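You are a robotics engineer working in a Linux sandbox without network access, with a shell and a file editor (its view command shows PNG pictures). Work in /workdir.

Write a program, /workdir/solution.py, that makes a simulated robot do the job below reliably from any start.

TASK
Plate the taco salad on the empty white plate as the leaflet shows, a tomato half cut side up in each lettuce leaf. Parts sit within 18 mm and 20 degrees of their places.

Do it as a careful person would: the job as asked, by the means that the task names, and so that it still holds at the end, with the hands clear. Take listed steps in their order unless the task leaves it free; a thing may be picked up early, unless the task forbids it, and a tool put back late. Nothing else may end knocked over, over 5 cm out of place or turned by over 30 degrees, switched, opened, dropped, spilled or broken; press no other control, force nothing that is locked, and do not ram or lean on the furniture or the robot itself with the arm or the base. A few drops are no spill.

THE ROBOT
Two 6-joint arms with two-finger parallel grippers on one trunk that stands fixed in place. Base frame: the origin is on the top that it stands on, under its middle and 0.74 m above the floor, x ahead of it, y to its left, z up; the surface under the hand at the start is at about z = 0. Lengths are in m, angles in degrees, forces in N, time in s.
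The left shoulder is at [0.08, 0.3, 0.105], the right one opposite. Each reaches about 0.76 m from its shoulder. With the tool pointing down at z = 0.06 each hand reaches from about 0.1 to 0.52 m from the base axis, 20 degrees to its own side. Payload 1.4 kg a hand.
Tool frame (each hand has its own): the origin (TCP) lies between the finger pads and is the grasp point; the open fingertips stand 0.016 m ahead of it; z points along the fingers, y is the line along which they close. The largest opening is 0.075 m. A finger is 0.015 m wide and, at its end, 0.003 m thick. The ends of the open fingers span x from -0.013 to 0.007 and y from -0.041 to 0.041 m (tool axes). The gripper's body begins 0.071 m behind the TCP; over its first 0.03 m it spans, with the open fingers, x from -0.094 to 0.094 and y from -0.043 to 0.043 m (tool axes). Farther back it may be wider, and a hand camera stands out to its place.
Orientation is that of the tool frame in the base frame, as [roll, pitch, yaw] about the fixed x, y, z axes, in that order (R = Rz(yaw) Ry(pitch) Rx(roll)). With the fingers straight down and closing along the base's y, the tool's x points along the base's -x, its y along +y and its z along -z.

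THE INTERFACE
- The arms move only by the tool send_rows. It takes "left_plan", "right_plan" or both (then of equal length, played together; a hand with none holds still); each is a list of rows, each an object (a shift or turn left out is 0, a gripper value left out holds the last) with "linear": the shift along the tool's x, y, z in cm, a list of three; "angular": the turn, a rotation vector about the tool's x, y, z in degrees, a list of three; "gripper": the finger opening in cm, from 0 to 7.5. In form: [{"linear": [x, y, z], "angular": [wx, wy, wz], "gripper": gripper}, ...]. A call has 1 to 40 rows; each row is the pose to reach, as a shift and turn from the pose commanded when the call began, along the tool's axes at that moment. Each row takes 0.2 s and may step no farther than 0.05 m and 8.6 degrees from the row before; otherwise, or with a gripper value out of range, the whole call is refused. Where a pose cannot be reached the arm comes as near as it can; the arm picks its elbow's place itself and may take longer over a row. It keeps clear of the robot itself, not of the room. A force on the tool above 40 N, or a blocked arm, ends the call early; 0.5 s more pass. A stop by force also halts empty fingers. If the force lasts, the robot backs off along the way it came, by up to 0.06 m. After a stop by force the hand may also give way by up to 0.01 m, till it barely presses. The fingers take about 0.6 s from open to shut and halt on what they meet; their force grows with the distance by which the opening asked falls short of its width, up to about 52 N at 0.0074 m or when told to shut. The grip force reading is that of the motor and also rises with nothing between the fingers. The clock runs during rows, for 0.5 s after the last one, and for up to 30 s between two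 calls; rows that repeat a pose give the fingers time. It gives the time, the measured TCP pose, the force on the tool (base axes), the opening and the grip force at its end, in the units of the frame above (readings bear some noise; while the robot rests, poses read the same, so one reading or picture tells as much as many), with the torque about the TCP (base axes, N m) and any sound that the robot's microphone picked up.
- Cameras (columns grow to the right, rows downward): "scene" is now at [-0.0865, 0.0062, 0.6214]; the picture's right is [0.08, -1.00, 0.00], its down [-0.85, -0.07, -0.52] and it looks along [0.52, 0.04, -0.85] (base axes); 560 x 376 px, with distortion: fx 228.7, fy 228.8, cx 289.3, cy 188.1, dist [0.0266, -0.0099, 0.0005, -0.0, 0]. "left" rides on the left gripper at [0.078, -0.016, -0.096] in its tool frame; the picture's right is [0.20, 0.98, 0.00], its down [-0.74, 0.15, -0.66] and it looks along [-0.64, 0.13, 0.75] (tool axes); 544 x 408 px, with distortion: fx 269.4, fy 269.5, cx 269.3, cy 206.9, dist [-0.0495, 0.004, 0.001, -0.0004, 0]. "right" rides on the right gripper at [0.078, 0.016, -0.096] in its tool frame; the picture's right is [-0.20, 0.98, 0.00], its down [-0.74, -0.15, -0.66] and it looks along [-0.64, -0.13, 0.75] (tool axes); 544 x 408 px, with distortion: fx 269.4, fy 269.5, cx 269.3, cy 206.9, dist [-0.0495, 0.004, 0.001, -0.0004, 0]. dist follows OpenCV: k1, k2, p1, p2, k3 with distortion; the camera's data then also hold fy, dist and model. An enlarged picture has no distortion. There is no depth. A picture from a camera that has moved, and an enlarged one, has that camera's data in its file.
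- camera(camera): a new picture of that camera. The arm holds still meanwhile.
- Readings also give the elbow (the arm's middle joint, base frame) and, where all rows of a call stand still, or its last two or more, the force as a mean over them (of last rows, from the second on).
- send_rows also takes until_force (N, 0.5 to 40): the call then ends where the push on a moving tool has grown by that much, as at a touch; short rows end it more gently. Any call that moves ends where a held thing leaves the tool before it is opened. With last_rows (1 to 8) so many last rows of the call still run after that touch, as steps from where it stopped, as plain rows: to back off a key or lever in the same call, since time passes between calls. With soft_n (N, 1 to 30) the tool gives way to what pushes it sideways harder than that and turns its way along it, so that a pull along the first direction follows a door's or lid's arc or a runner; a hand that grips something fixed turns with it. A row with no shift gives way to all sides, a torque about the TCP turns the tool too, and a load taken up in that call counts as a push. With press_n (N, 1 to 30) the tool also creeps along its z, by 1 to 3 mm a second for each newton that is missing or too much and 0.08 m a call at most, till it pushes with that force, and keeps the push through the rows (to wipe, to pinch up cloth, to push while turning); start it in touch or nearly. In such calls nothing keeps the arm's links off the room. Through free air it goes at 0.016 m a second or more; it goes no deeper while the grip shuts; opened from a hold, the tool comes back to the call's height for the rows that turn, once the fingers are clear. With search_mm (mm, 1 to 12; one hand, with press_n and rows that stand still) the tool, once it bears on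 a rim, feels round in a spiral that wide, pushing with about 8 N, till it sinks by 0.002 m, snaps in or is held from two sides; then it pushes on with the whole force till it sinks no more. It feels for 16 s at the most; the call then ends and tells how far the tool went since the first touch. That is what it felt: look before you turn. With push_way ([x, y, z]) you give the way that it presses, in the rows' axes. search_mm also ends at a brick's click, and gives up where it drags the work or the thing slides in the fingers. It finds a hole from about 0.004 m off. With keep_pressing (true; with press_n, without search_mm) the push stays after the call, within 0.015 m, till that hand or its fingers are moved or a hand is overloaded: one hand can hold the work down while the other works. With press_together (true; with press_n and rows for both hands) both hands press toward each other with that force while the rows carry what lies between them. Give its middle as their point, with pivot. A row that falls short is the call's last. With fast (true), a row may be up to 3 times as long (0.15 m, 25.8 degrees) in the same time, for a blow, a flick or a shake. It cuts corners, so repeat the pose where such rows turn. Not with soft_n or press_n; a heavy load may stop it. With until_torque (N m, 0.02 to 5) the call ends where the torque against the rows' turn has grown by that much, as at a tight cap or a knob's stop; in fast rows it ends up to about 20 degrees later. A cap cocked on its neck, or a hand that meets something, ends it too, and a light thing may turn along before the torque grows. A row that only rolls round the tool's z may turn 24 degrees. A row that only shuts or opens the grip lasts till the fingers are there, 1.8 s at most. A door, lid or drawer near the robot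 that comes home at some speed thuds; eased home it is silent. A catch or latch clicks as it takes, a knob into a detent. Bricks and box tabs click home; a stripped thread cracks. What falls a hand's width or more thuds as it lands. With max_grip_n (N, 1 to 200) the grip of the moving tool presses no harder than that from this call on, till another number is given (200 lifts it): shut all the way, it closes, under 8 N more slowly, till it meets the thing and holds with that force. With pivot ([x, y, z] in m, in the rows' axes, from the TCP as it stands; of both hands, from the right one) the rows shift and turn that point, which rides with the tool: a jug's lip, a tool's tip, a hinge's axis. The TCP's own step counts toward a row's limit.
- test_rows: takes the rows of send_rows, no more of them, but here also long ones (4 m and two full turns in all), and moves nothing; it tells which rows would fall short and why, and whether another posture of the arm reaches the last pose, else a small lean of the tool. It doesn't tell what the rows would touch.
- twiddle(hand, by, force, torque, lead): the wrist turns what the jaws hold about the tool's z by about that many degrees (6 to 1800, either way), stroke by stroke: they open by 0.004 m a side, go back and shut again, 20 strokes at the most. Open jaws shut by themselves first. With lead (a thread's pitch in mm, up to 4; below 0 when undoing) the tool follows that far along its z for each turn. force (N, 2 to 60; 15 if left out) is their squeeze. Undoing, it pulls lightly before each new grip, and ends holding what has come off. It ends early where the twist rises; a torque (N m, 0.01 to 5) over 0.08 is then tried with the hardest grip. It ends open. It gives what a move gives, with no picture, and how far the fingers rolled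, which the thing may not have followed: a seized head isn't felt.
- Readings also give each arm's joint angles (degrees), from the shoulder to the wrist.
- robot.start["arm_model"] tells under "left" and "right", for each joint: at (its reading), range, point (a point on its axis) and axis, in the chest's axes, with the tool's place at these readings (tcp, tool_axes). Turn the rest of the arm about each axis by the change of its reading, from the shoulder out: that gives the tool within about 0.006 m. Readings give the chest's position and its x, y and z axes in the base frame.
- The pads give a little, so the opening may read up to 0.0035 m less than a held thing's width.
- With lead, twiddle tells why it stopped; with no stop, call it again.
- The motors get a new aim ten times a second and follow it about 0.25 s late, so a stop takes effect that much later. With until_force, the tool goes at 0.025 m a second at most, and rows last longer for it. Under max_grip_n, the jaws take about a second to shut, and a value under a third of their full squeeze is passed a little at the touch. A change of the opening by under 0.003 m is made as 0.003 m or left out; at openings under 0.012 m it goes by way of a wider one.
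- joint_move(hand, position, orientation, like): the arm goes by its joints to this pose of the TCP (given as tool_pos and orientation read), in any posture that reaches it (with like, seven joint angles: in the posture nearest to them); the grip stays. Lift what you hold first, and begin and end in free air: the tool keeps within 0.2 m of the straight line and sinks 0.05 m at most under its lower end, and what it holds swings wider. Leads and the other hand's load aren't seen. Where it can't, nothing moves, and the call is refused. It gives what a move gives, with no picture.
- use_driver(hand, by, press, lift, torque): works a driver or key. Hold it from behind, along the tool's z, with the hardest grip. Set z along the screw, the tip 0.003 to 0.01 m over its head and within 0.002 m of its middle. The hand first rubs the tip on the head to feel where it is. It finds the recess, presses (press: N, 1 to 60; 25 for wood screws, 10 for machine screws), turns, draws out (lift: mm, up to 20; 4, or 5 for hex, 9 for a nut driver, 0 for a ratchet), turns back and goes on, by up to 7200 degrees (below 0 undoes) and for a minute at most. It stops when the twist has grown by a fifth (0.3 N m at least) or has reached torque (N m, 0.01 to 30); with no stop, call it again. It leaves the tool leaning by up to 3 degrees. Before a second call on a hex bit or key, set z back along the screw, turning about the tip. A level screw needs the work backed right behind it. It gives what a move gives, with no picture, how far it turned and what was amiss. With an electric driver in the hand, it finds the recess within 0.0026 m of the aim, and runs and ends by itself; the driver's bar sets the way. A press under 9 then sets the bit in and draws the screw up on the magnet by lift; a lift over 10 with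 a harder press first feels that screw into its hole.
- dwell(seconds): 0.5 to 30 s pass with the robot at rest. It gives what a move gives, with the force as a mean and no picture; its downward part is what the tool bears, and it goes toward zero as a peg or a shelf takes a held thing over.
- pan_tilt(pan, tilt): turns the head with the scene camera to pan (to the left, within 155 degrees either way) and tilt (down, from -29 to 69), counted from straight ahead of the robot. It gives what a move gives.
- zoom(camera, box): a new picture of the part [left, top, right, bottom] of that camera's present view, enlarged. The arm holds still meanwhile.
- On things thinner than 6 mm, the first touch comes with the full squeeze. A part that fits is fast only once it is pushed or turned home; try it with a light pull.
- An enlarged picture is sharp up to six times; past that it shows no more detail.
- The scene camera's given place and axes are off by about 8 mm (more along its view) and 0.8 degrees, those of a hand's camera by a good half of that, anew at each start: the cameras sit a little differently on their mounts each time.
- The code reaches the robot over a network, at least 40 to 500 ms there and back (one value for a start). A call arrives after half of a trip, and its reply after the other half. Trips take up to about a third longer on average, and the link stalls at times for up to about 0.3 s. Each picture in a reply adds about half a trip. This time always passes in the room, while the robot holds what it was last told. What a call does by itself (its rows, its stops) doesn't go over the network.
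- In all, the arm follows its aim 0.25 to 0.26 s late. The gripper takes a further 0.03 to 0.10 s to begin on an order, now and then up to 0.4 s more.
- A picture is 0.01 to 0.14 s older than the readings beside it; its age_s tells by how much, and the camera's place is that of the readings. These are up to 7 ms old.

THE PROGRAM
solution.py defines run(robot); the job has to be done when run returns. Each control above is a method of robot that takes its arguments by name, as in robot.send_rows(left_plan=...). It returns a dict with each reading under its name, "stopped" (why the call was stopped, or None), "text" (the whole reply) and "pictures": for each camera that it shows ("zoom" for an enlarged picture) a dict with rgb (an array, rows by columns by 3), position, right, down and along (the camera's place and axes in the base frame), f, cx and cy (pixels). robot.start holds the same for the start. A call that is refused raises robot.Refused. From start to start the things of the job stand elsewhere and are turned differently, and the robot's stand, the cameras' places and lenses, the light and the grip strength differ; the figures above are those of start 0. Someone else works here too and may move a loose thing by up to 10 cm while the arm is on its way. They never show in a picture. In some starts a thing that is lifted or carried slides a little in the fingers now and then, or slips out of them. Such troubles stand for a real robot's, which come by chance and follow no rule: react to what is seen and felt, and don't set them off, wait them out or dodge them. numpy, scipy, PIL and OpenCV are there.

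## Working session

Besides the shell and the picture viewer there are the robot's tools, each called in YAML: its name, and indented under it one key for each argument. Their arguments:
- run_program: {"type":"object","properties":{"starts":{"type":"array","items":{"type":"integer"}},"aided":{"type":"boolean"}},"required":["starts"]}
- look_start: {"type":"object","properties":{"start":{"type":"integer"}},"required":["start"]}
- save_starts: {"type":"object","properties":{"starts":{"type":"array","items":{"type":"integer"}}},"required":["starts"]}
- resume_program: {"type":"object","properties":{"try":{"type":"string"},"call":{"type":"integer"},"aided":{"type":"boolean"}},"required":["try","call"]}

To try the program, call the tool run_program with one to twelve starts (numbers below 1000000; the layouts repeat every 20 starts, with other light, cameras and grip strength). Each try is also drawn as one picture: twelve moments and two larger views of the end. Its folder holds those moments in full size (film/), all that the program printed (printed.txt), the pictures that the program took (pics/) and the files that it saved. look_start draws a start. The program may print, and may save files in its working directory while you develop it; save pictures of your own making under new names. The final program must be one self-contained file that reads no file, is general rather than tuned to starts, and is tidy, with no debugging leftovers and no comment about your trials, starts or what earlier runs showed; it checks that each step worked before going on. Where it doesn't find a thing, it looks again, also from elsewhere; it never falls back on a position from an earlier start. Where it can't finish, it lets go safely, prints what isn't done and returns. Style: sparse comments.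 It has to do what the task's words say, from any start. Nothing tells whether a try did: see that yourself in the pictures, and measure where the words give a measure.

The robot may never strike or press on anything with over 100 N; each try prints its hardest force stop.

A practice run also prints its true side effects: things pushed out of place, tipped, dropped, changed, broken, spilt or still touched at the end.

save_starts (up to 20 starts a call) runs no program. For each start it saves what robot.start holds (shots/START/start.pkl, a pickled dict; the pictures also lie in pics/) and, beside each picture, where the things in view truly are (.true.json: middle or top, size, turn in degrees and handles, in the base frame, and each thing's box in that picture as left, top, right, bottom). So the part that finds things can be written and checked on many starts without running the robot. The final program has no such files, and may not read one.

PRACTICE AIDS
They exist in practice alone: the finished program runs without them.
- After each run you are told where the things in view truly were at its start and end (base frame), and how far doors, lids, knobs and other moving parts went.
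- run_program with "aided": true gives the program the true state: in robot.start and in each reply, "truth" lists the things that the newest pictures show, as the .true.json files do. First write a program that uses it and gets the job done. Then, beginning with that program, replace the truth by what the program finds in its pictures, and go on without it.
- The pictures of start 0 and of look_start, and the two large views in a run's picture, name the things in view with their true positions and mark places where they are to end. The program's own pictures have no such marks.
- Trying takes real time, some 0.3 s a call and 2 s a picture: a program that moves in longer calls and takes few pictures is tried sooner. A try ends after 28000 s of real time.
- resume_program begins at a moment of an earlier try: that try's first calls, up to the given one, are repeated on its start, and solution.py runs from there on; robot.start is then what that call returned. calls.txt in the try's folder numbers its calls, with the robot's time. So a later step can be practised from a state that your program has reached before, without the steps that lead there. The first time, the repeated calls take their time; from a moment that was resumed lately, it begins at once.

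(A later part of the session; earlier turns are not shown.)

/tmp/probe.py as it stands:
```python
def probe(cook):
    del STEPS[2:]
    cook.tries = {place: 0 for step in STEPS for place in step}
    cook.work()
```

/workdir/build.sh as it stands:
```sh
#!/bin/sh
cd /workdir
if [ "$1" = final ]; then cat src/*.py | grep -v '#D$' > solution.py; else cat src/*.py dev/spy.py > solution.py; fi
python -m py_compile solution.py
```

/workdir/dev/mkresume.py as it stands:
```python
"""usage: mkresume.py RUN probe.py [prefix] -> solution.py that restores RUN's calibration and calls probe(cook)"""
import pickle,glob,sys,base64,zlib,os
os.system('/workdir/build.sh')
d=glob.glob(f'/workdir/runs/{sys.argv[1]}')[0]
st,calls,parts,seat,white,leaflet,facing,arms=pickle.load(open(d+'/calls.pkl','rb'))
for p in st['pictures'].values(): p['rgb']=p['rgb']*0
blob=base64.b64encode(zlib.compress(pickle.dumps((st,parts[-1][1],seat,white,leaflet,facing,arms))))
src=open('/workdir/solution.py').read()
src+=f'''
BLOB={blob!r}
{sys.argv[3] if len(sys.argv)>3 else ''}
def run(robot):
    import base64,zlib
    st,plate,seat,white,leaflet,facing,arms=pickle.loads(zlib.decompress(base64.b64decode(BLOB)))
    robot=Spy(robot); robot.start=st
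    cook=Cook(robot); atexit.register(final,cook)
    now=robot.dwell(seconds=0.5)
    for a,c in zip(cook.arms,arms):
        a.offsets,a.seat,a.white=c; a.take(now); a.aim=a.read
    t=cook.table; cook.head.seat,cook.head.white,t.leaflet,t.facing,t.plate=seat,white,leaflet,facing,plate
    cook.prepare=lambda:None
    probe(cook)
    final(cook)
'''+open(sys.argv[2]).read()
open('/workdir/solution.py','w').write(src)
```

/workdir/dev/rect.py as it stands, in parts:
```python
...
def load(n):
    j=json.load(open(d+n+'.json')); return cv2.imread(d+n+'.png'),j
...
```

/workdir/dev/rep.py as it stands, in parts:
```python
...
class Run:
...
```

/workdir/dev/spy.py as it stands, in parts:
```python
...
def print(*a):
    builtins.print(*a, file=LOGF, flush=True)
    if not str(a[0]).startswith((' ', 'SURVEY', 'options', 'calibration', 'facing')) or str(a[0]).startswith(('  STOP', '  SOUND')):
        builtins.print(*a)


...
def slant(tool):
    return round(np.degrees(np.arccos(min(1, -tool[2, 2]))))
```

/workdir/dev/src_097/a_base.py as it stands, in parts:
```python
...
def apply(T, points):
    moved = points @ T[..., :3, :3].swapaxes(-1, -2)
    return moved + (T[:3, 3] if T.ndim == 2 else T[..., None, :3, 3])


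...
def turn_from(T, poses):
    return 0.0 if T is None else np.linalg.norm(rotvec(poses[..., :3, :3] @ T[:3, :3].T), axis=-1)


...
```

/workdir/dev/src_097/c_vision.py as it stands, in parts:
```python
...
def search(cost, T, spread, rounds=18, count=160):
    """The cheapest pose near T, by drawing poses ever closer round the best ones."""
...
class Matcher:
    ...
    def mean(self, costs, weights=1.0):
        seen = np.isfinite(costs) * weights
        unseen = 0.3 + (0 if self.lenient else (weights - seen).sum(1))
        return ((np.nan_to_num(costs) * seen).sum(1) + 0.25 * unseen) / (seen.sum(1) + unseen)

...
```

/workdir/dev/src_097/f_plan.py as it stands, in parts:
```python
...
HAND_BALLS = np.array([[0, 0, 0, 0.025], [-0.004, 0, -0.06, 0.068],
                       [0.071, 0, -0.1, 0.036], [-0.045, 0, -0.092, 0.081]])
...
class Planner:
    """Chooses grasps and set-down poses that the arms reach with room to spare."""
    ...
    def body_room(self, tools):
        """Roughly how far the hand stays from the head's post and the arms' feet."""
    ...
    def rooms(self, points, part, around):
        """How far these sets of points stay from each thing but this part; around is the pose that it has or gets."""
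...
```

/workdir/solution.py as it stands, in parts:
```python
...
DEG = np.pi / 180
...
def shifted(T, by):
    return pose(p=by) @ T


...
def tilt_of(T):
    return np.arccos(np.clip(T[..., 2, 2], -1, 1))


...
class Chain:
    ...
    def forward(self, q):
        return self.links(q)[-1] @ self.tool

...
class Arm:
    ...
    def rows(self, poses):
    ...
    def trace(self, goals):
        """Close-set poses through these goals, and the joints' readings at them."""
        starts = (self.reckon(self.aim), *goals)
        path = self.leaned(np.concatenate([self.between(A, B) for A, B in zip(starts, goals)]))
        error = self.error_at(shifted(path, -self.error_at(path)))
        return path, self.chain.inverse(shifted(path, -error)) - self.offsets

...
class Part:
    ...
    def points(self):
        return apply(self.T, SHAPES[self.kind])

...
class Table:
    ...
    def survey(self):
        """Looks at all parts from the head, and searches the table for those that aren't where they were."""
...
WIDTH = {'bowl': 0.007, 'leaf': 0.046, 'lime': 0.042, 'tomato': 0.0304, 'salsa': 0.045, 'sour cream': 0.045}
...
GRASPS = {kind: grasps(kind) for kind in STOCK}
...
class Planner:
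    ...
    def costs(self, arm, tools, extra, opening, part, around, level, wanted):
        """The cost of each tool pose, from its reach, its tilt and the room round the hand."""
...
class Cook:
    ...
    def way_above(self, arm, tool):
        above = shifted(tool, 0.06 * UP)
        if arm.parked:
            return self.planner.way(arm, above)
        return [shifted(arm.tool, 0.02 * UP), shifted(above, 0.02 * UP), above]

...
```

resume_program:
  try: "097_start334"
  call: 311
  aided: true

```text
start 334: the program ran to its end; ended at 647 s after 133 calls; force stops 0; side effects: none; picture: runs/099_start334/film.png
truly, at the start (base frame, m): serving plate middle [0.39, 0.113, 0.012], turned -138.0 degrees; filled tortilla bowl middle [0.66, 0.354, 0.034], turned -158.0 degrees; salsa pot middle [0.406, 0.377, 0.015], turned 48.0 degrees; sour cream pot middle [0.537, 0.289, 0.022], turned -126.0 degrees; lettuce leaf middle [0.169, 0.037, 0.018], turned 164.0 degrees; vine tomato half middle [0.044, -0.144, 0.01], turned -50.0 degrees; lettuce leaf middle [0.194, -0.087, 0.018], turned 135.0 degrees; vine tomato half middle [0.201, -0.277, 0.01], turned -179.0 degrees; lettuce leaf middle [0.296, -0.136, 0.018], turned -23.0 degrees; vine tomato half middle [0.17, -0.134, 0.015], turned -135.0 degrees; lime wedge middle [0.11, -0.117, 0.019], turned -135.0 degrees; lime wedge middle [0.072, -0.078, 0.019], turned -129.0 degrees; prep board middle [0.606, 0.291, 0.004], turned -142.0 degrees; prep board middle [0.18, -0.103, 0.004], turned -135.0 degrees; plating leaflet middle [0.584, -0.093, 0.133], turned -135.0 degrees; checked tea towel middle [0.78, 0.472, 0.024], its own corners [[0.769, 0.411, 0.001], [0.706, 0.57, 0.001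], [0.679, 0.478, 0.001], [0.956, 0.386, 0.001]], 17% lying open
truly, at the end (base frame, m): serving plate middle [0.366, 0.195, 0.012], turned -138.0 degrees; filled tortilla bowl middle [0.361, 0.191, 0.033], turned -133.0 degrees; salsa pot middle [0.406, 0.377, 0.015], turned 48.0 degrees; sour cream pot middle [0.537, 0.289, 0.022], turned -126.0 degrees; lettuce leaf middle [0.452, 0.231, 0.017], turned 113.0 degrees; vine tomato half middle [0.451, 0.23, 0.017], turned -111.0 degrees; lettuce leaf middle [0.33, 0.108, 0.017], turned -22.0 degrees; vine tomato half middle [0.432, 0.129, 0.017], turned 14.0 degrees; lettuce leaf middle [0.434, 0.132, 0.017], turned -128.0 degrees; vine tomato half middle [0.331, 0.108, 0.017], turned -113.0 degrees; lime wedge middle [0.11, -0.119, 0.019], turned -135.0 degrees; lime wedge middle [0.071, -0.08, 0.019], turned -129.0 degrees
the left arm finds no way with the tomato; looking again
the right arm finds no way with the tomato; looking again
the right arm finds no way with the tomato; looking again
the left arm finds no way with the tomato; looking again
the left arm finds no way with the tomato; looking again
FINAL tries {('tomato', 68): 2.6} cpu 28
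SCORE bow6/2 lea4/7 lea2/0 lea3/1 tom2 tom1 tom3
```

```bash
cd /workdir; grep -v "  try " runs/099_start334/log.txt | cut -c1-170 | awk '/refused/{printf "%s/%s ", $2,$3; next} {print}'
```

```text
SURVEY 12 11  worst tomato 0.53 bow2/5 lea4/3 lea1/3 lea1/4 tom2/5 tom1/4
options [(7.0, 68, 'l', False), (41.9, 68, 'r', False)]
2.6/15 2.6/12 7.7/8 14.0/9 17.1/3 19.6/12 25.3/22 28.8/7 the left arm finds no way with the tomato; looking again
SURVEY 23 11  worst bowl 0.49 bow2/5 lea4/3 lea1/3 lea1/4 tom5/2 tom4/2
options [(11.4, 68, 'r', True), (36.8, 68, 'l', True)]
1.0/12 1.1/22 5.7/24 7.7/14 8.7/-2 9.8/6 10.7/10 12.2/5 the right arm finds no way with the tomato; looking again
SURVEY 34 11  worst bowl 0.49 bow2/5 lea4/3 lea1/3 lea1/4 tom5/2 tom4/2
options [(27.4, 68, 'r', True), (42.8, 68, 'l', True)]
17.0/11 17.0/11 20.9/-4 22.0/2 30.2/-4 40.6/-12 42.1/5 45.0/-17 the right arm finds no way with the tomato; looking again
SURVEY 45 11  worst bowl 0.49 bow3/5 lea4/4 lea1/3 lea1/4 tom5/2 tom4/2
options [(41.5, 68, 'l', True), (50.5, 68, 'l', False)]
31.1/3 42.3/-16 67.8/-9 70.4/17 71.9/30 the left arm finds no way with the tomato; looking again
SURVEY 53 11  worst bowl 0.48 bow2/5 lea4/3 lea1/3 lea1/4 tom5/2 tom4/2
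options [(29.5, 68, 'l', False), (66.2, 68, 'r', False)]
13.1/9 15.8/26 23.6/0 30.8/11 31.1/11 38.8/-6 39.3/-1 46.1/-8 the left arm finds no way with the tomato; looking again
SURVEY 64 11  worst bowl 0.5 bow2/5 lea4/3 lea1/3 lea1/4 tom5/2 tom4/2
options [(18.5, 68, 'r', True), (44.3, 68, 'l', True)]
8.1/22 8.9/16 11.1/18 11.3/15   hover tomato True (0.03 1.00) shift [-0.7  0.8  2.7] z 3.3 tilt 31 | err [-1.9 -1.2  2.3] yaw -9 ttilt 40 z 0.01
13.3/10 19.0/-8 22.1/21   miss [-1.  -1.4 -0.4] [0.2 0.  0.1]
  at [0.  1.5 0.8] [-0.1, -1.2, 2.5] None
  shut True 0.029 1.4 tilt 24 opening 52 elbow 147
  set down 0.5 tilt 4 lean 10 off [0.  0.  0.1] elbow 92
  detour 26 31.17 11.16
  in hand 0.2 [0.2 0.7 0.2] [ 0.  -0.1  0.2] 0.029 1.2 | err [-3.6 -5.6  1.3] yaw -13 ttilt 14 z 0.063
  rim [42, 42] 42 [-1.9  2.5 -0. ]
  set down 0.5 tilt 4 lean 10 off [0.  0.  0.1] elbow 92
  miss [-1.8  1.4  0.9] [ 0.5 -0.3  0. ]
  at [ 0.1 -1.4  1.5] [-0.2, 0.4, 1.9] None
  rim [42, 42] 42 [ 0.7  0.2 -0.3]
  put (0.10 1.00) [-0.7  2.1  3. ] yaw 46 tilt 0 | err [-5.6 -0.4  3.4] yaw 2 ttilt 0 z 0.008
SURVEY 101 11  worst leaf 0.5 bow2/5 lea4/3 lea1/3 lea1/5 tom5/2 tom4/2
options [(3.2, 68, 'l', False), (44.9, 68, 'r', False)]
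  hover tomato True (0.03 1.00) shift [-1.1 -3.6  2.2] z 2.7 tilt 0 | err [-5.2 -4.6  3.1] yaw 2 ttilt 0 z 0.008
  miss [-0.1 -1.6  1.7] [-0.1 -0.3  0.1]
  at [-0.1  1.3  0.2] [-1.1, -0.2, 0.7] None
  touch 29.3 1.1
  shut True 0.0285 1.8 tilt 0 opening 52 elbow 123
  set down 1.0 tilt 0 lean 0 off [0. 0. 0.] elbow 77
  detour 33 5.68 1.84
  in hand 0.18 [ 0.7 -1.   0.7] [-0.1 -0.2 -0. ] 0.0285 2.4 | err [-5.5  3.7 -0.2] yaw -0 ttilt 1 z 0.088
  rim [50, 50] 51 [ 0.6 -5.4  0.5]
  leaf 1.13 0.87 3.0
  set down 1.0 tilt 0 lean 0 off [0. 0. 0.] elbow 76
  miss [ 0.2 -2.1  2.5] [-0.1 -0.5  0.1]
  at [-0.5  2.   0.8] [1.6, 0.1, 0.4] None
  rim [60, 61] 62 [ 0.8 -3.8  0.3]
  put (0.08 1.00) [ 1.4 -2.7 -2.1] yaw 62 tilt 0 | err [-4.4 -2.4 -1.8] yaw 17 ttilt 0 z 0.017
SURVEY 132 11  worst bowl 0.54 bow3/5 lea4/3 lea1/3 lea1/5 tom5/2 tom2/2 tom4/2
FINAL tries {('tomato', 68): 2.6} cpu 28
SCORE bow6/2 lea4/7 lea2/0 lea3/1 tom2 tom1 tom3
```

```bash
cd /workdir/runs/097_start334; python - <<'E'
import cv2,numpy as np,glob
fs=sorted(glob.glob('film/*')); print(fs)
ims=[cv2.resize(cv2.imread(f'pics/{n}.png'),(400,300)) for n in ('383_zoom','394_zoom','402_zoom')]
last=cv2.imread([f for f in fs if f.endswith(('png','jpg'))][-1]); print(last.shape)
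cv2.imwrite('/workdir/pics/m334.png',np.hstack(ims))
E
cat pics/383_zoom.json; echo; cat pics/394_zoom.json; echo; cat pics/402_zoom.json
```

```text
['film/00_0s.png', 'film/01_33s.png', 'film/02_62s.png', 'film/03_102s.png', 'film/04_148s.png', 'film/05_196s.png', 'film/06_299s.png', 'film/07_374s.png', 'film/08_453s.png', 'film/09_510s.png', 'film/10_522s.png', 'film/11_596s.png']
(400, 640, 3)
{"position": [0.0014, -0.1842, 0.1989], "right": [-0.4497, 0.8747, 0.1811], "down": [0.8419, 0.3473, 0.4132], "along": [0.2985, 0.3382, -0.8924], "f": 744.2, "cx": 326.2, "cy": 342.6, "age_s": 0.048}
{"position": [0.0414, -0.206, 0.1943], "right": [-0.976, 0.1656, 0.1417], "down": [0.2149, 0.8408, 0.4969], "along": [-0.0368, 0.5155, -0.8561], "f": 676.2, "cx": 312.6, "cy": 364.0, "age_s": 0.037}
{"position": [-0.032, -0.2452, 0.1323], "right": [-0.8316, 0.303, -0.4653], "down": [-0.2553, 0.5357, 0.8049], "along": [0.4932, 0.7881, -0.3682], "f": 578.9, "cx": 123.8, "cy": 463.1, "age_s": 0.024}
```

```bash
cd /workdir/dev; cat > probes/reach.py <<'E'

def probe(cook):
    import re
    t, pl = cook.table, cook.planner
    for a in cook.arms: a.parked = True
    t.survey()
    part = min((p for p in t.parts if p.kind == 'tomato'), key=lambda p: p.T[0, 3])
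    print('part', part.T[:3, 3] * 1e3, tilt_of(part.T) / DEG)
    out = []
    rng = np.random.default_rng(1)
    for arm in cook.arms:
        tools = (part.T @ GRASPS['tomato']).reshape(-1, 4, 4)
        cost = pl.costs(arm, tools, 0, WIDTH['tomato'] + 0.011, part, part.T, part.points[:, 2].min(), 0.006)
        idx = np.nonzero(cost < 30)[0]
        print(arm.side, len(idx), (cost < 10).sum())
        idx = rng.permutation(idx)[:260]
        for i in idx:
            goals = [*cook.way_above(arm, tools[i]), tools[i]]
            q = arm.trace(goals)[1]
            n = len(q)
            pick = np.r_[np.linspace(0, n - 121, 22), np.linspace(n - 110, n - 61, 8), np.linspace(n - 50, n - 1, 6)].astype(int)
            poses = [arm.chain.forward(row) for row in q[pick]]
            text = cook.robot.r.test_rows(**{arm.side + '_plan': arm.rows(poses)})['text']
            out.append((arm.side, cost[i], tools[i], q[pick], text))
    pickle.dump((out, part.T), open('reach.pkl', 'wb'))
E
python mkresume.py 098_start334 probes/reach.py; python -m py_compile ../solution.py && echo ok
```

```text
ok
```

resume_program:
  try: "097_start334"
  call: 311

```text
start 334: the program ran to its end; ended at 559 s after 307 calls; force stops 0; side effects: none; picture: runs/100_start334/film.png
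truly, at the start (base frame, m): serving plate middle [0.39, 0.113, 0.012], turned -138.0 degrees; filled tortilla bowl middle [0.66, 0.354, 0.034], turned -158.0 degrees; salsa pot middle [0.406, 0.377, 0.015], turned 48.0 degrees; sour cream pot middle [0.537, 0.289, 0.022], turned -126.0 degrees; lettuce leaf middle [0.169, 0.037, 0.018], turned 164.0 degrees; vine tomato half middle [0.044, -0.144, 0.01], turned -50.0 degrees; lettuce leaf middle [0.194, -0.087, 0.018], turned 135.0 degrees; vine tomato half middle [0.201, -0.277, 0.01], turned -179.0 degrees; lettuce leaf middle [0.296, -0.136, 0.018], turned -23.0 degrees; vine tomato half middle [0.17, -0.134, 0.015], turned -135.0 degrees; lime wedge middle [0.11, -0.117, 0.019], turned -135.0 degrees; lime wedge middle [0.072, -0.078, 0.019], turned -129.0 degrees; prep board middle [0.606, 0.291, 0.004], turned -142.0 degrees; prep board middle [0.18, -0.103, 0.004], turned -135.0 degrees; plating leaflet middle [0.584, -0.093, 0.133], turned -135.0 degrees; checked tea towel middle [0.78, 0.472, 0.024], its own corners [[0.769, 0.411, 0.001], [0.706, 0.57, 0.001], [0.679, 0.478, 0.001], [0.956, 0.386, 0.001]], 17% lying open
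truly, at the end (base frame, m): serving plate middle [0.366, 0.195, 0.012], turned -138.0 degrees; filled tortilla bowl middle [0.361, 0.191, 0.033], turned -133.0 degrees; salsa pot middle [0.406, 0.377, 0.015], turned 48.0 degrees; sour cream pot middle [0.537, 0.289, 0.022], turned -126.0 degrees; lettuce leaf middle [0.452, 0.231, 0.017], turned 113.0 degrees; vine tomato half middle [0.04, -0.139, 0.01], turned -39.0 degrees; lettuce leaf middle [0.33, 0.108, 0.017], turned -22.0 degrees; vine tomato half middle [0.432, 0.129, 0.017], turned 14.0 degrees; lettuce leaf middle [0.434, 0.132, 0.017], turned -128.0 degrees; vine tomato half middle [0.331, 0.108, 0.017], turned -113.0 degrees; lime wedge middle [0.11, -0.119, 0.019], turned -135.0 degrees; lime wedge middle [0.071, -0.08, 0.019], turned -129.0 degrees
part [  39.  -140.7   10. ] 32.73783770260663
left 75 51
right 221 124
FINAL tries {} cpu 11
```

```bash
cd /workdir/dev; cat > t_x.py <<'E'
from rep import *
import re
np.set_printoptions(precision=0,suppress=True,linewidth=200)
r=Run('100_start334'); out,PT=pickle.load(open(r.dir+'/reach.pkl','rb'))
pl=Planner(None,r.arms); A={a.side:a for a in r.arms}
print(out[0][4][:900]); print('----'); print([o[4] for o in out if 'fall short' not in o[4]][0][:400])
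for side in A:
    print(side)
    for s,c,T,q,text in sorted([o for o in out if o[0]==side],key=lambda o:o[1])[:45]:
        rows=[int(x) for x in re.findall(r'row (\d+)',text)]
        P=np.array([A[s].chain.forward(x) for x in q]); rooms=pl.body_room(P)*1e3
        print(f'{c:.1f} tilt {slant(T)} room {pl.body_room(T)*1e3:.0f} min {rooms.min():.0f}@{rooms.argmin()+1} q',q[-1]/DEG,'OK' if 'fall short' not in text else sorted(set(rows)))
E
python t_x.py
```

```text
left hand would fall short: row 19, 20, 21, 22, 23, 24, 25, 26, 27, 28, 29, 30, 31, 32, 33, 34, 35, 36 (row 19: the arm would meet the robot's body; short by 0.015 m and 0.0 degrees; no clear posture reaches the last pose from here; it does with the tool turned by [-8.0, 12.0, -4.0] degrees about the base axes)
----
every row is in reach
leftTraceback (most recent call last):
  File "/workdir/dev/t_x.py", line 12, in <module>
    print(f'{c:.1f} tilt {slant(T)} room {pl.body_room(T)*1e3:.0f} min {rooms.min():.0f}@{rooms.argmin()+1} q',q[-1]/DEG,'OK' if 'fall short' not in text else sorted(set(rows)))
                          ^^^^^
NameError: name 'slant' is not defined
```

```bash
cd /workdir/dev; cat > t_x.py <<'E'
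from rep import *
import re
np.set_printoptions(precision=0,suppress=True,linewidth=200)
r=Run('100_start334'); out,PT=pickle.load(open(r.dir+'/reach.pkl','rb'))
pl=Planner(None,r.arms); A={a.side:a for a in r.arms}
for side in A:
    O=sorted([o for o in out if o[0]==side],key=lambda o:o[1])
    print(side,len(O),'ok',sum('fall short' not in o[4] for o in O),'ok costs',[round(o[1],1) for o in O if 'fall short' not in o[4]])
    for s,c,T,q,text in O[:34]:
        rows=[int(x) for x in re.findall(r'\d+',text.split('(')[0])]
        P=np.array([A[s].chain.forward(x) for x in q]); rooms=pl.body_room(P)*1e3
        print(f'{c:.1f} tilt {np.degrees(np.arccos(-T[2,2])):.0f} room {pl.body_room(T)*1e3:.0f} min {rooms.min():.0f}@{rooms.argmin()+1} q',q[-1]/DEG,'OK' if not rows else (rows[0],rows[-1],len(rows),f'{rooms[rows[0]-1]:.0f}',re.search(r'short by (\S+)',text)[1]), 'noclear' if 'no clear' in text else '')
E
python t_x.py
```

```text
left 75 ok 4 ok costs [1.5, 5.7, 8.3, 12.4]
0.0 tilt 1 room 13 min 8@36 q [ 97.  48.  60.  72.  88. -62.] (33, 36, 4, '15', '0.011') noclear
0.1 tilt 7 room 15 min 8@19 q [ 99.  45.  66.  64.  94. -48.] (33, 36, 4, '17', '0.008') noclear
0.1 tilt 1 room 28 min 22@36 q [ 88.  39.  75.  66.  88. 108.] (32, 36, 5, '25', '0.007') noclear
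0.2 tilt 9 room 13 min 8@36 q [ 94.  43.  68.  65.  79. -65.] (32, 36, 5, '20', '0.004') noclear
0.4 tilt 10 room 19 min 9@19 q [ 96.  37.  78.  54.  86. -51.] (18, 36, 5, '12', '0.004') noclear
0.5 tilt 10 room 10 min 5@36 q [ 96.  39.  75.  54.  89. -33.] (34, 36, 3, '10', '0.009') noclear
0.6 tilt 15 room 13 min 9@19 q [102.  54.  52.  77. 101. -44.] (33, 36, 4, '14', '0.008') noclear
0.6 tilt 11 room 14 min 7@19 q [101.  55.  50.  80.  96. -58.] (19, 36, 6, '7', '0.026') noclear
0.6 tilt 11 room 22 min 18@36 q [ 91.  43.  68.  73.  97. 113.] (32, 36, 5, '23', '0.009') noclear
0.7 tilt 9 room 8 min 5@36 q [86. 50. 58. 79. 84. 94.] (32, 36, 5, '19', '0.009') noclear
0.7 tilt 17 room 10 min 6@36 q [ 91.  37.  77.  54.  73. -49.] (33, 36, 4, '15', '0.009') noclear
0.8 tilt 19 room 14 min 11@36 q [ 90.  39.  75.  59.  69. -68.] (32, 36, 5, '23', '0.006') noclear
0.8 tilt 10 room 18 min 12@36 q [ 87.  48.  61.  79.  85. 112.] (32, 36, 5, '18', '0.01') noclear
0.9 tilt 15 room 14 min 11@36 q [82. 49. 61. 77. 75. 90.] (32, 36, 5, '18', '0.01') noclear
0.9 tilt 9 room 30 min 24@36 q [ 84.  37.  81.  60.  78. 105.] (32, 36, 5, '27', '0.006') noclear
1.0 tilt 13 room 22 min 16@36 q [ 83.  44.  70.  71.  76. 109.] (32, 36, 5, '19', '0.011') noclear
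1.0 tilt 18 room 8 min 4@36 q [ 91.  35.  81.  48.  76. -31.] (34, 36, 3, '9', '0.008') noclear
1.4 tilt 18 room 25 min 11@19 q [ 93.  31.  87.  44.  78. -53.] (33, 36, 4, '29', '0.01') noclear
1.4 tilt 19 room 20 min 14@19 q [ 94.  31.  88.  41.  82. -35.] (35, 36, 2, '19', '0.014') noclear
1.5 tilt 22 room 19 min 15@36 q [ 94.  29.  92.  36.  86. -18.] OK 
1.8 tilt 12 room 4 min -0@36 q [ 95.  38.  76.  52.  90. -16.] (35, 36, 2, '2', '0.004') noclear
1.9 tilt 24 room 21 min 16@36 q [79. 50. 63. 75. 65. 87.] (32, 36, 5, '18', '0.011') noclear
2.0 tilt 7 room 2 min -2@36 q [ 94.  44.  65.  65.  81. -47.] (33, 36, 4, '7', '0.01') noclear
2.5 tilt 15 room 17 min 7@19 q [101.  43.  70.  59. 102. -33.] (34, 36, 3, '16', '0.008') noclear
2.6 tilt 15 room 5 min 0@36 q [ 92.  51.  54.  80.  74. -80.] (32, 36, 5, '19', '0.009') noclear
3.0 tilt 7 room 0 min -4@36 q [ 98.  49.  58.  69.  94. -31.] (34, 36, 3, '-0', '0.013') noclear
3.1 tilt 21 room 27 min 21@36 q [ 80.  41.  77.  64.  67. 107.] (32, 36, 5, '24', '0.012') noclear
3.4 tilt 16 room 25 min 4@19 q [ 99.  34.  84.  46.  95. -37.] (35, 36, 2, '22', '0.013') noclear
3.6 tilt 20 room 10 min 6@36 q [103.  55.  52.  75. 107. -29.] (32, 36, 5, '14', '0.003') noclear
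3.7 tilt 9 room 9 min 5@36 q [ 96.  54.  50.  82.  83. -76.] (32, 36, 5, '22', '0.01') noclear
3.7 tilt 18 room 16 min 11@36 q [ 98.  36.  81.  47.  98. -20.] (36, 36, 1, '11', '0.011') noclear
3.7 tilt 14 room 3 min -1@36 q [ 99.  46.  64.  64. 101. -17.] (35, 36, 2, '0', '0.01') noclear
4.0 tilt 19 room 34 min 28@36 q [ 80.  36.  85.  54.  69. 102.] (32, 36, 5, '30', '0.006') noclear
4.5 tilt 20 room 5 min 7@36 q [97. 35. 83. 45. 99. -3.] (34, 36, 3, '11', '0.011') noclear
right 221 ok 46 ok costs [0.0, 0.1, 0.2, 0.3, 0.3, 0.4, 0.4, 0.7, 0.8, 1.0, 1.5, 2.0, 2.0, 2.1, 3.2, 3.2, 3.6, 4.0, 4.1, 4.7, 5.6, 5.8, 6.1, 6.2, 6.4, 6.4, 6.4, 6.5, 6.8, 7.4, 7.6, 7.7, 10.2, 11.0, 11.9, 11.9, 13.2, 15.3, 16.3, 20.0, 20.9, 21.5, 22.5, 22.7, 24.1, 26.8]
0.0 tilt 1 room 13 min 16@36 q [115. -24. 146.  56.  91. -83.] (35, 36, 2, '17', '0.01') noclear
0.0 tilt 3 room 16 min 22@36 q [ 89. -16. 141.  52.  89.  36.] OK 
0.0 tilt 3 room 27 min 31@35 q [ 88. -19. 143.  52.  91.  52.] (36, 36, 1, '31', '0.011') noclear
0.1 tilt 7 room 22 min 21@36 q [ 94. -11. 138.  56.  96.  46.] OK 
0.1 tilt 6 room 10 min 9@36 q [ 96.  -8. 136.  55.  94.  30.] (34, 36, 3, '13', '0.004') noclear
0.1 tilt 7 room 15 min 19@36 q [117. -17. 143.  60.  93. -93.] (36, 36, 1, '19', '0.012') noclear
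0.1 tilt 1 room 28 min 31@36 q [ 85. -20. 144.  54.  90.  67.] (35, 36, 2, '32', '0.004') noclear
0.2 tilt 9 room 13 min 16@36 q [103. -24. 145.  58.  81. -94.] (35, 36, 2, '18', '0.008') noclear
0.2 tilt 7 room 33 min 32@36 q [ 92. -12. 138.  57.  96.  62.] OK 
0.3 tilt 11 room 22 min 25@36 q [ 95. -24. 145.  54. 100.  77.] (35, 36, 2, '27', '0.005') noclear
0.3 tilt 11 room 14 min 18@36 q [125. -20. 147.  54. 101. -72.] (35, 36, 2, '19', '0.011') noclear
0.3 tilt 7 room 32 min 37@34 q [ 81. -11. 139.  55.  84.  45.] OK 
0.3 tilt 10 room 18 min 18@36 q [ 89.  -3. 133.  59.  90.  41.] OK 
0.3 tilt 13 room 21 min 26@34 q [ 96. -26. 146.  51. 100.  60.] (35, 36, 2, '26', '0.008') noclear
0.4 tilt 10 room 19 min 23@36 q [ 107.  -16.  141.   63.   85. -103.] (36, 36, 1, '23', '0.004') noclear
0.4 tilt 12 room 10 min 16@36 q [ 95. -26. 147.  48.  96.  41.] OK 
0.4 tilt 8 room 26 min 26@36 q [ 84.  -6. 136.  56.  84.  31.] OK 
0.5 tilt 11 room 15 min 18@36 q [123. -24. 149.  51. 100. -61.] (34, 36, 3, '21', '0.01') noclear
0.5 tilt 10 room 18 min 21@36 q [ 81. -28. 149.  49.  86.  58.] (34, 36, 3, '22', '0.006') noclear
0.5 tilt 9 room 9 min 12@36 q [113. -31. 150.  51.  90. -72.] (34, 36, 3, '16', '0.009') noclear
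0.6 tilt 9 room 8 min 12@36 q [ 78. -29. 150.  51.  85.  73.] (34, 36, 3, '15', '0.008') noclear
0.6 tilt 15 room 13 min 16@36 q [127. -15. 145.  58. 102. -83.] (35, 36, 2, '17', '0.01') noclear
0.7 tilt 10 room 17 min 22@35 q [ 82. -25. 147.  48.  84.  42.] (35, 36, 2, '22', '0.009') noclear
0.7 tilt 14 room 27 min 26@36 q [101. -18. 142.  53. 103.  52.] OK 
0.8 tilt 10 room 35 min 35@36 q [ 84.  -5. 135.  59.  88.  54.] OK 
0.8 tilt 19 room 14 min 18@36 q [  92.  -20.  143.   61.   71. -106.] (35, 36, 2, '20', '0.007') noclear
0.9 tilt 15 room 14 min 18@36 q [ 68. -22. 149.  51.  75.  62.] (34, 36, 3, '19', '0.01') noclear
0.9 tilt 15 room 31 min 31@36 q [100. -16. 141.  56. 104.  70.] (36, 36, 1, '31', '0.005') noclear
0.9 tilt 21 room 17 min 20@36 q [106. -25. 146.  56. 111.  89.] (35, 36, 2, '22', '0.006') noclear
0.9 tilt 21 room 18 min 21@36 q [134. -13. 146.  54. 109. -62.] (35, 36, 2, '21', '0.012') noclear
0.9 tilt 9 room 30 min 35@34 q [ 76. -13. 142.  55.  82.  58.] (36, 36, 1, '35', '0.013') noclear
1.0 tilt 13 room 22 min 26@34 q [ 73. -19. 146.  51.  77.  49.] (34, 36, 3, '26', '0.004') noclear
1.0 tilt 12 room 21 min 27@36 q [ 76. -15. 142.  51.  78.  35.] OK 
1.1 tilt 23 room 16 min 19@36 q [107. -30. 149.  51. 111.  70.] (35, 36, 2, '21', '0.013') noclear
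```

```bash
cd /workdir/dev; cat > t_body.py <<'E'
from rep import *
import re
from scipy.optimize import minimize
np.set_printoptions(precision=3,suppress=True,linewidth=200)
r=Run('100_start334'); out,PT=pickle.load(open(r.dir+'/reach.pkl','rb'))
pl=Planner(None,r.arms); A={a.side:a for a in r.arms}
P,Y,S=[],[],[]
for s,c,T,q,text in out:
    rows=[int(x) for x in re.findall(r'\d+',text.split('(')[0])]
    first=rows[0]-1 if rows else 36
    for i in range(max(first-3,0),min(first+1,36)):
        P.append(A[s].chain.forward(q[i])); Y.append(i==first); S.append(s=='left')
P,Y,S=np.array(P),np.array(Y),np.array(S); print(len(P),Y.sum())
room=pl.body_room(P)
print('feasible rooms',np.percentile(room[~Y],[0,1,5,25,50])*1e3,'infeasible',np.percentile(room[Y],[5,25,50,75,95,100])*1e3)
sel=Y&(room>0.012)
for side in (0,1):
    m=sel&(S==side); print('side',side,m.sum(),'tcp of first failing: mean',P[m,:3,3].mean(0),'sd',P[m,:3,3].std(0), 'z pct',np.percentile(P[m,2,3],[5,25,50,75,95]))
    m=~Y&(S==side); print('  lowest feasible z',np.percentile(P[m,2,3],[0,5,25]))
def seg(balls,a,b,rad):
    w=b-a; sh=np.clip((balls-a)@w/(w@w+1e-9),0,1)
    return np.linalg.norm(balls-a-sh[...,None]*w,axis=-1)-rad
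balls=apply(P,HAND_BALLS[:,:3])
def model(x):
    ex=seg(balls,x[:3],x[3:6],x[6])-HAND_BALLS[:,3]
    return np.minimum(room,ex.min(1)),ex
def loss(x):
    m=model(x)[0]/0.003
    return np.mean(np.log1p(np.exp(np.clip(np.where(Y,m,-m),-30,30))))
rng=np.random.default_rng(0); res=[]
for k in range(30):
    c=np.array([rng.uniform(0,.12),rng.uniform(-.3,-.0),rng.uniform(0,.08)])
    x0=np.r_[c,c+rng.normal(0,.03,3),0.03]
    f=minimize(loss,x0,method='Powell',options=dict(maxiter=6,xtol=1e-3)); res.append((f.fun,f.x))
print('base',np.mean(np.log1p(np.exp(np.clip(np.where(Y,room,-room)/0.003,-30,30)))))
for f,x in sorted(res,key=lambda t:t[0])[:6]:
    m,ex=model(x); print(round(f,3),x,'err',((m<0)!=Y).mean().round(3),'ball',np.bincount(ex[Y].argmin(1),minlength=4))
pickle.dump((P,Y,S),open('body.pkl','wb'))
E
python t_body.py
```

```text
1134 246
feasible rooms [-13.939  -8.602  -2.342   9.288  16.595] infeasible [-10.312   1.208   9.546  17.588  27.007  38.392]
side 0 65 tcp of first failing: mean [ 0.035 -0.141  0.044] sd [0.006 0.002 0.021] z pct [0.024 0.034 0.036 0.046 0.071]
  lowest feasible z [0.021 0.025 0.045]
side 1 29 tcp of first failing: mean [ 0.034 -0.149  0.058] sd [0.002 0.003 0.014] z pct [0.031 0.052 0.064 0.068 0.07 ]
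  lowest feasible z [0.02  0.035 0.064]
base 0.9304440899916637
0.579 [ 6.541e-02 -2.054e-01  5.490e-02  1.623e+12 -1.273e+20  5.955e-02  1.426e-02] err 0.228 ball [ 30 204   0  12]
0.584 [ 0.568 -1.096  0.018  0.069 -0.211  0.045  0.026] err 0.231 ball [ 32 203   0  11]
0.585 [       3.299 -6320858.966   -93982.055        0.071       -0.213        0.041        0.029] err 0.229 ball [ 34 201   0  11]
0.595 [ 4.123e-02 -2.455e-01  6.518e-02  4.028e+11  3.329e+11 -1.978e+11  2.655e-02] err 0.229 ball [ 34 140   1  71]
0.604 [ 1.047e-01 -1.741e-01  2.537e-02 -9.210e+12 -1.241e+13  7.617e+12  2.500e-02] err 0.233 ball [ 36 155   1  54]
0.606 [       0.031       -0.237        0.054 25582566.454 20548872.527 -5709679.266        0.019] err 0.235 ball [ 44 152   0  50]
```

```bash
cd /workdir/dev; python - <<'E'
s=open('probes/reach.py').read()
s=s.replace("""            text = cook.robot.r.test_rows(**{arm.side + '_plan': arm.rows(poses)})['text']
""","""            poses = poses[:22:2] + poses[21:]
            poses += [shifted(poses[-1], d) for d in ([.005, 0, 0], [0, .005, 0], [-.005, 0, 0], [0, -.005, 0], [0, 0, -.005], [0, 0, -.01])]
            text = cook.robot.r.test_rows(**{arm.side + '_plan': [dict(w, gripper=5.0) for w in arm.rows(poses)]})['text']
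""")
open('probes/reach2.py','w').write(s)
E
python mkresume.py 098_start334 probes/reach2.py; python -m py_compile ../solution.py && echo ok
```

```text
ok
```

resume_program:
  try: "097_start334"
  call: 311

```text
start 334: the program ran to its end; ended at 560 s after 307 calls; force stops 0; side effects: none; picture: runs/101_start334/film.png
truly, at the start (base frame, m): serving plate middle [0.39, 0.113, 0.012], turned -138.0 degrees; filled tortilla bowl middle [0.66, 0.354, 0.034], turned -158.0 degrees; salsa pot middle [0.406, 0.377, 0.015], turned 48.0 degrees; sour cream pot middle [0.537, 0.289, 0.022], turned -126.0 degrees; lettuce leaf middle [0.169, 0.037, 0.018], turned 164.0 degrees; vine tomato half middle [0.044, -0.144, 0.01], turned -50.0 degrees; lettuce leaf middle [0.194, -0.087, 0.018], turned 135.0 degrees; vine tomato half middle [0.201, -0.277, 0.01], turned -179.0 degrees; lettuce leaf middle [0.296, -0.136, 0.018], turned -23.0 degrees; vine tomato half middle [0.17, -0.134, 0.015], turned -135.0 degrees; lime wedge middle [0.11, -0.117, 0.019], turned -135.0 degrees; lime wedge middle [0.072, -0.078, 0.019], turned -129.0 degrees; prep board middle [0.606, 0.291, 0.004], turned -142.0 degrees; prep board middle [0.18, -0.103, 0.004], turned -135.0 degrees; plating leaflet middle [0.584, -0.093, 0.133], turned -135.0 degrees; checked tea towel middle [0.78, 0.472, 0.024], its own corners [[0.769, 0.411, 0.001], [0.706, 0.57, 0.001], [0.679, 0.478, 0.001], [0.956, 0.386, 0.001]], 17% lying open
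truly, at the end (base frame, m): serving plate middle [0.366, 0.195, 0.012], turned -138.0 degrees; filled tortilla bowl middle [0.361, 0.191, 0.033], turned -133.0 degrees; salsa pot middle [0.406, 0.377, 0.015], turned 48.0 degrees; sour cream pot middle [0.537, 0.289, 0.022], turned -126.0 degrees; lettuce leaf middle [0.452, 0.231, 0.017], turned 113.0 degrees; vine tomato half middle [0.04, -0.139, 0.01], turned -39.0 degrees; lettuce leaf middle [0.33, 0.108, 0.017], turned -22.0 degrees; vine tomato half middle [0.432, 0.129, 0.017], turned 14.0 degrees; lettuce leaf middle [0.434, 0.132, 0.017], turned -128.0 degrees; vine tomato half middle [0.331, 0.108, 0.017], turned -113.0 degrees; lime wedge middle [0.11, -0.119, 0.019], turned -135.0 degrees; lime wedge middle [0.071, -0.08, 0.019], turned -129.0 degrees
part [  39.  -140.7   10. ] 32.73783770260663
left 75 51
right 221 124
FINAL tries {} cpu 11
```

```bash
cd /workdir/dev; cat > t_x.py <<'E'
from rep import *
import re
np.set_printoptions(precision=0,suppress=True,linewidth=200)
o1,PT=pickle.load(open('/workdir/runs/100_start334/reach.pkl','rb')); o2,_=pickle.load(open('/workdir/runs/101_start334/reach.pkl','rb'))
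rows=lambda t:[int(x) for x in re.findall(r'\d+',t.split('(')[0])]
for side in('left','right'):
    a=[(x,y) for x,y in zip(o1,o2) if x[0]==side]
    ok1=np.array([not rows(x[4]) for x,y in a]); ok2=np.array([not [r for r in rows(y[4]) if r<=26] for x,y in a])
    rob=np.array([not [r for r in rows(y[4]) if r<=31] for x,y in a]); rob2=np.array([not rows(y[4]) for x,y in a])
    c=np.array([x[1] for x,y in a])
    print(side,len(a),'open',ok1.sum(),'narrow',ok2.sum(),'both',(ok1&ok2).sum(),'robust',rob.sum(),rob2.sum(),'costs',np.sort(c[rob]).round(1).tolist())
    T=np.array([x[2] for x,y in a])
    for name,lab in(('ok',ok2),('rob',rob)):
      for label,kern in(('gauss100',lambda t:100*np.exp(-(t/.35)**2)),('narrow',lambda t:100*(t<.02)),('cauchy.03',lambda t:100/(1+(t/.03)**2)),('cauchy.05',lambda t:100/(1+(t/.05)**2))):
        res=[]
        rng=np.random.default_rng(0)
        for rep in range(40):
            cc=c+rng.uniform(0,3,len(c))
            for n in range(1,41):
                i=cc.argmin()
                if lab[i]: res.append((n,c[i])); break
                cc=cc+kern(turn_from(T[i],T))
            else: res.append((41,np.nan))
        res=np.array(res); print('  ',name,label,'tests med %.0f p90 %.0f'%tuple(np.percentile(res[:,0],[50,90])),'cost %.1f'%np.nanmean(res[:,1]) if np.isfinite(res[:,1]).any() else '')
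E
python t_x.py
```

```text
left 75 open 4 narrow 6 both 4 robust 1 1 costs [12.4]
   ok gauss100 tests med 3 p90 35 cost 5.6
   ok narrow tests med 16 p90 22 cost 1.5
   ok cauchy.03 tests med 8 p90 20 cost 1.5
   ok cauchy.05 tests med 6 p90 21 cost 2.2
   rob gauss100 tests med 36 p90 41 cost 12.4
   rob narrow tests med 41 p90 41 
   rob cauchy.03 tests med 41 p90 41 
   rob cauchy.05 tests med 37 p90 41 cost 12.4
right 221 open 46 narrow 44 both 41 robust 30 27 costs [0.0, 0.1, 0.3, 0.4, 0.7, 0.8, 1.5, 2.0, 4.0, 4.1, 5.6, 5.8, 6.4, 6.4, 6.5, 6.8, 7.4, 10.2, 11.0, 11.9, 13.2, 15.3, 16.3, 20.0, 20.9, 21.5, 22.5, 22.7, 24.1, 26.8]
   ok gauss100 tests med 4 p90 6 cost 2.8
   ok narrow tests med 2 p90 6 cost 0.2
   ok cauchy.03 tests med 2 p90 8 cost 0.3
   ok cauchy.05 tests med 3 p90 9 cost 0.7
   rob gauss100 tests med 5 p90 17 cost 6.1
   rob narrow tests med 3 p90 8 cost 0.2
   rob cauchy.03 tests med 3 p90 17 cost 0.4
   rob cauchy.05 tests med 5 p90 22 cost 1.9
```

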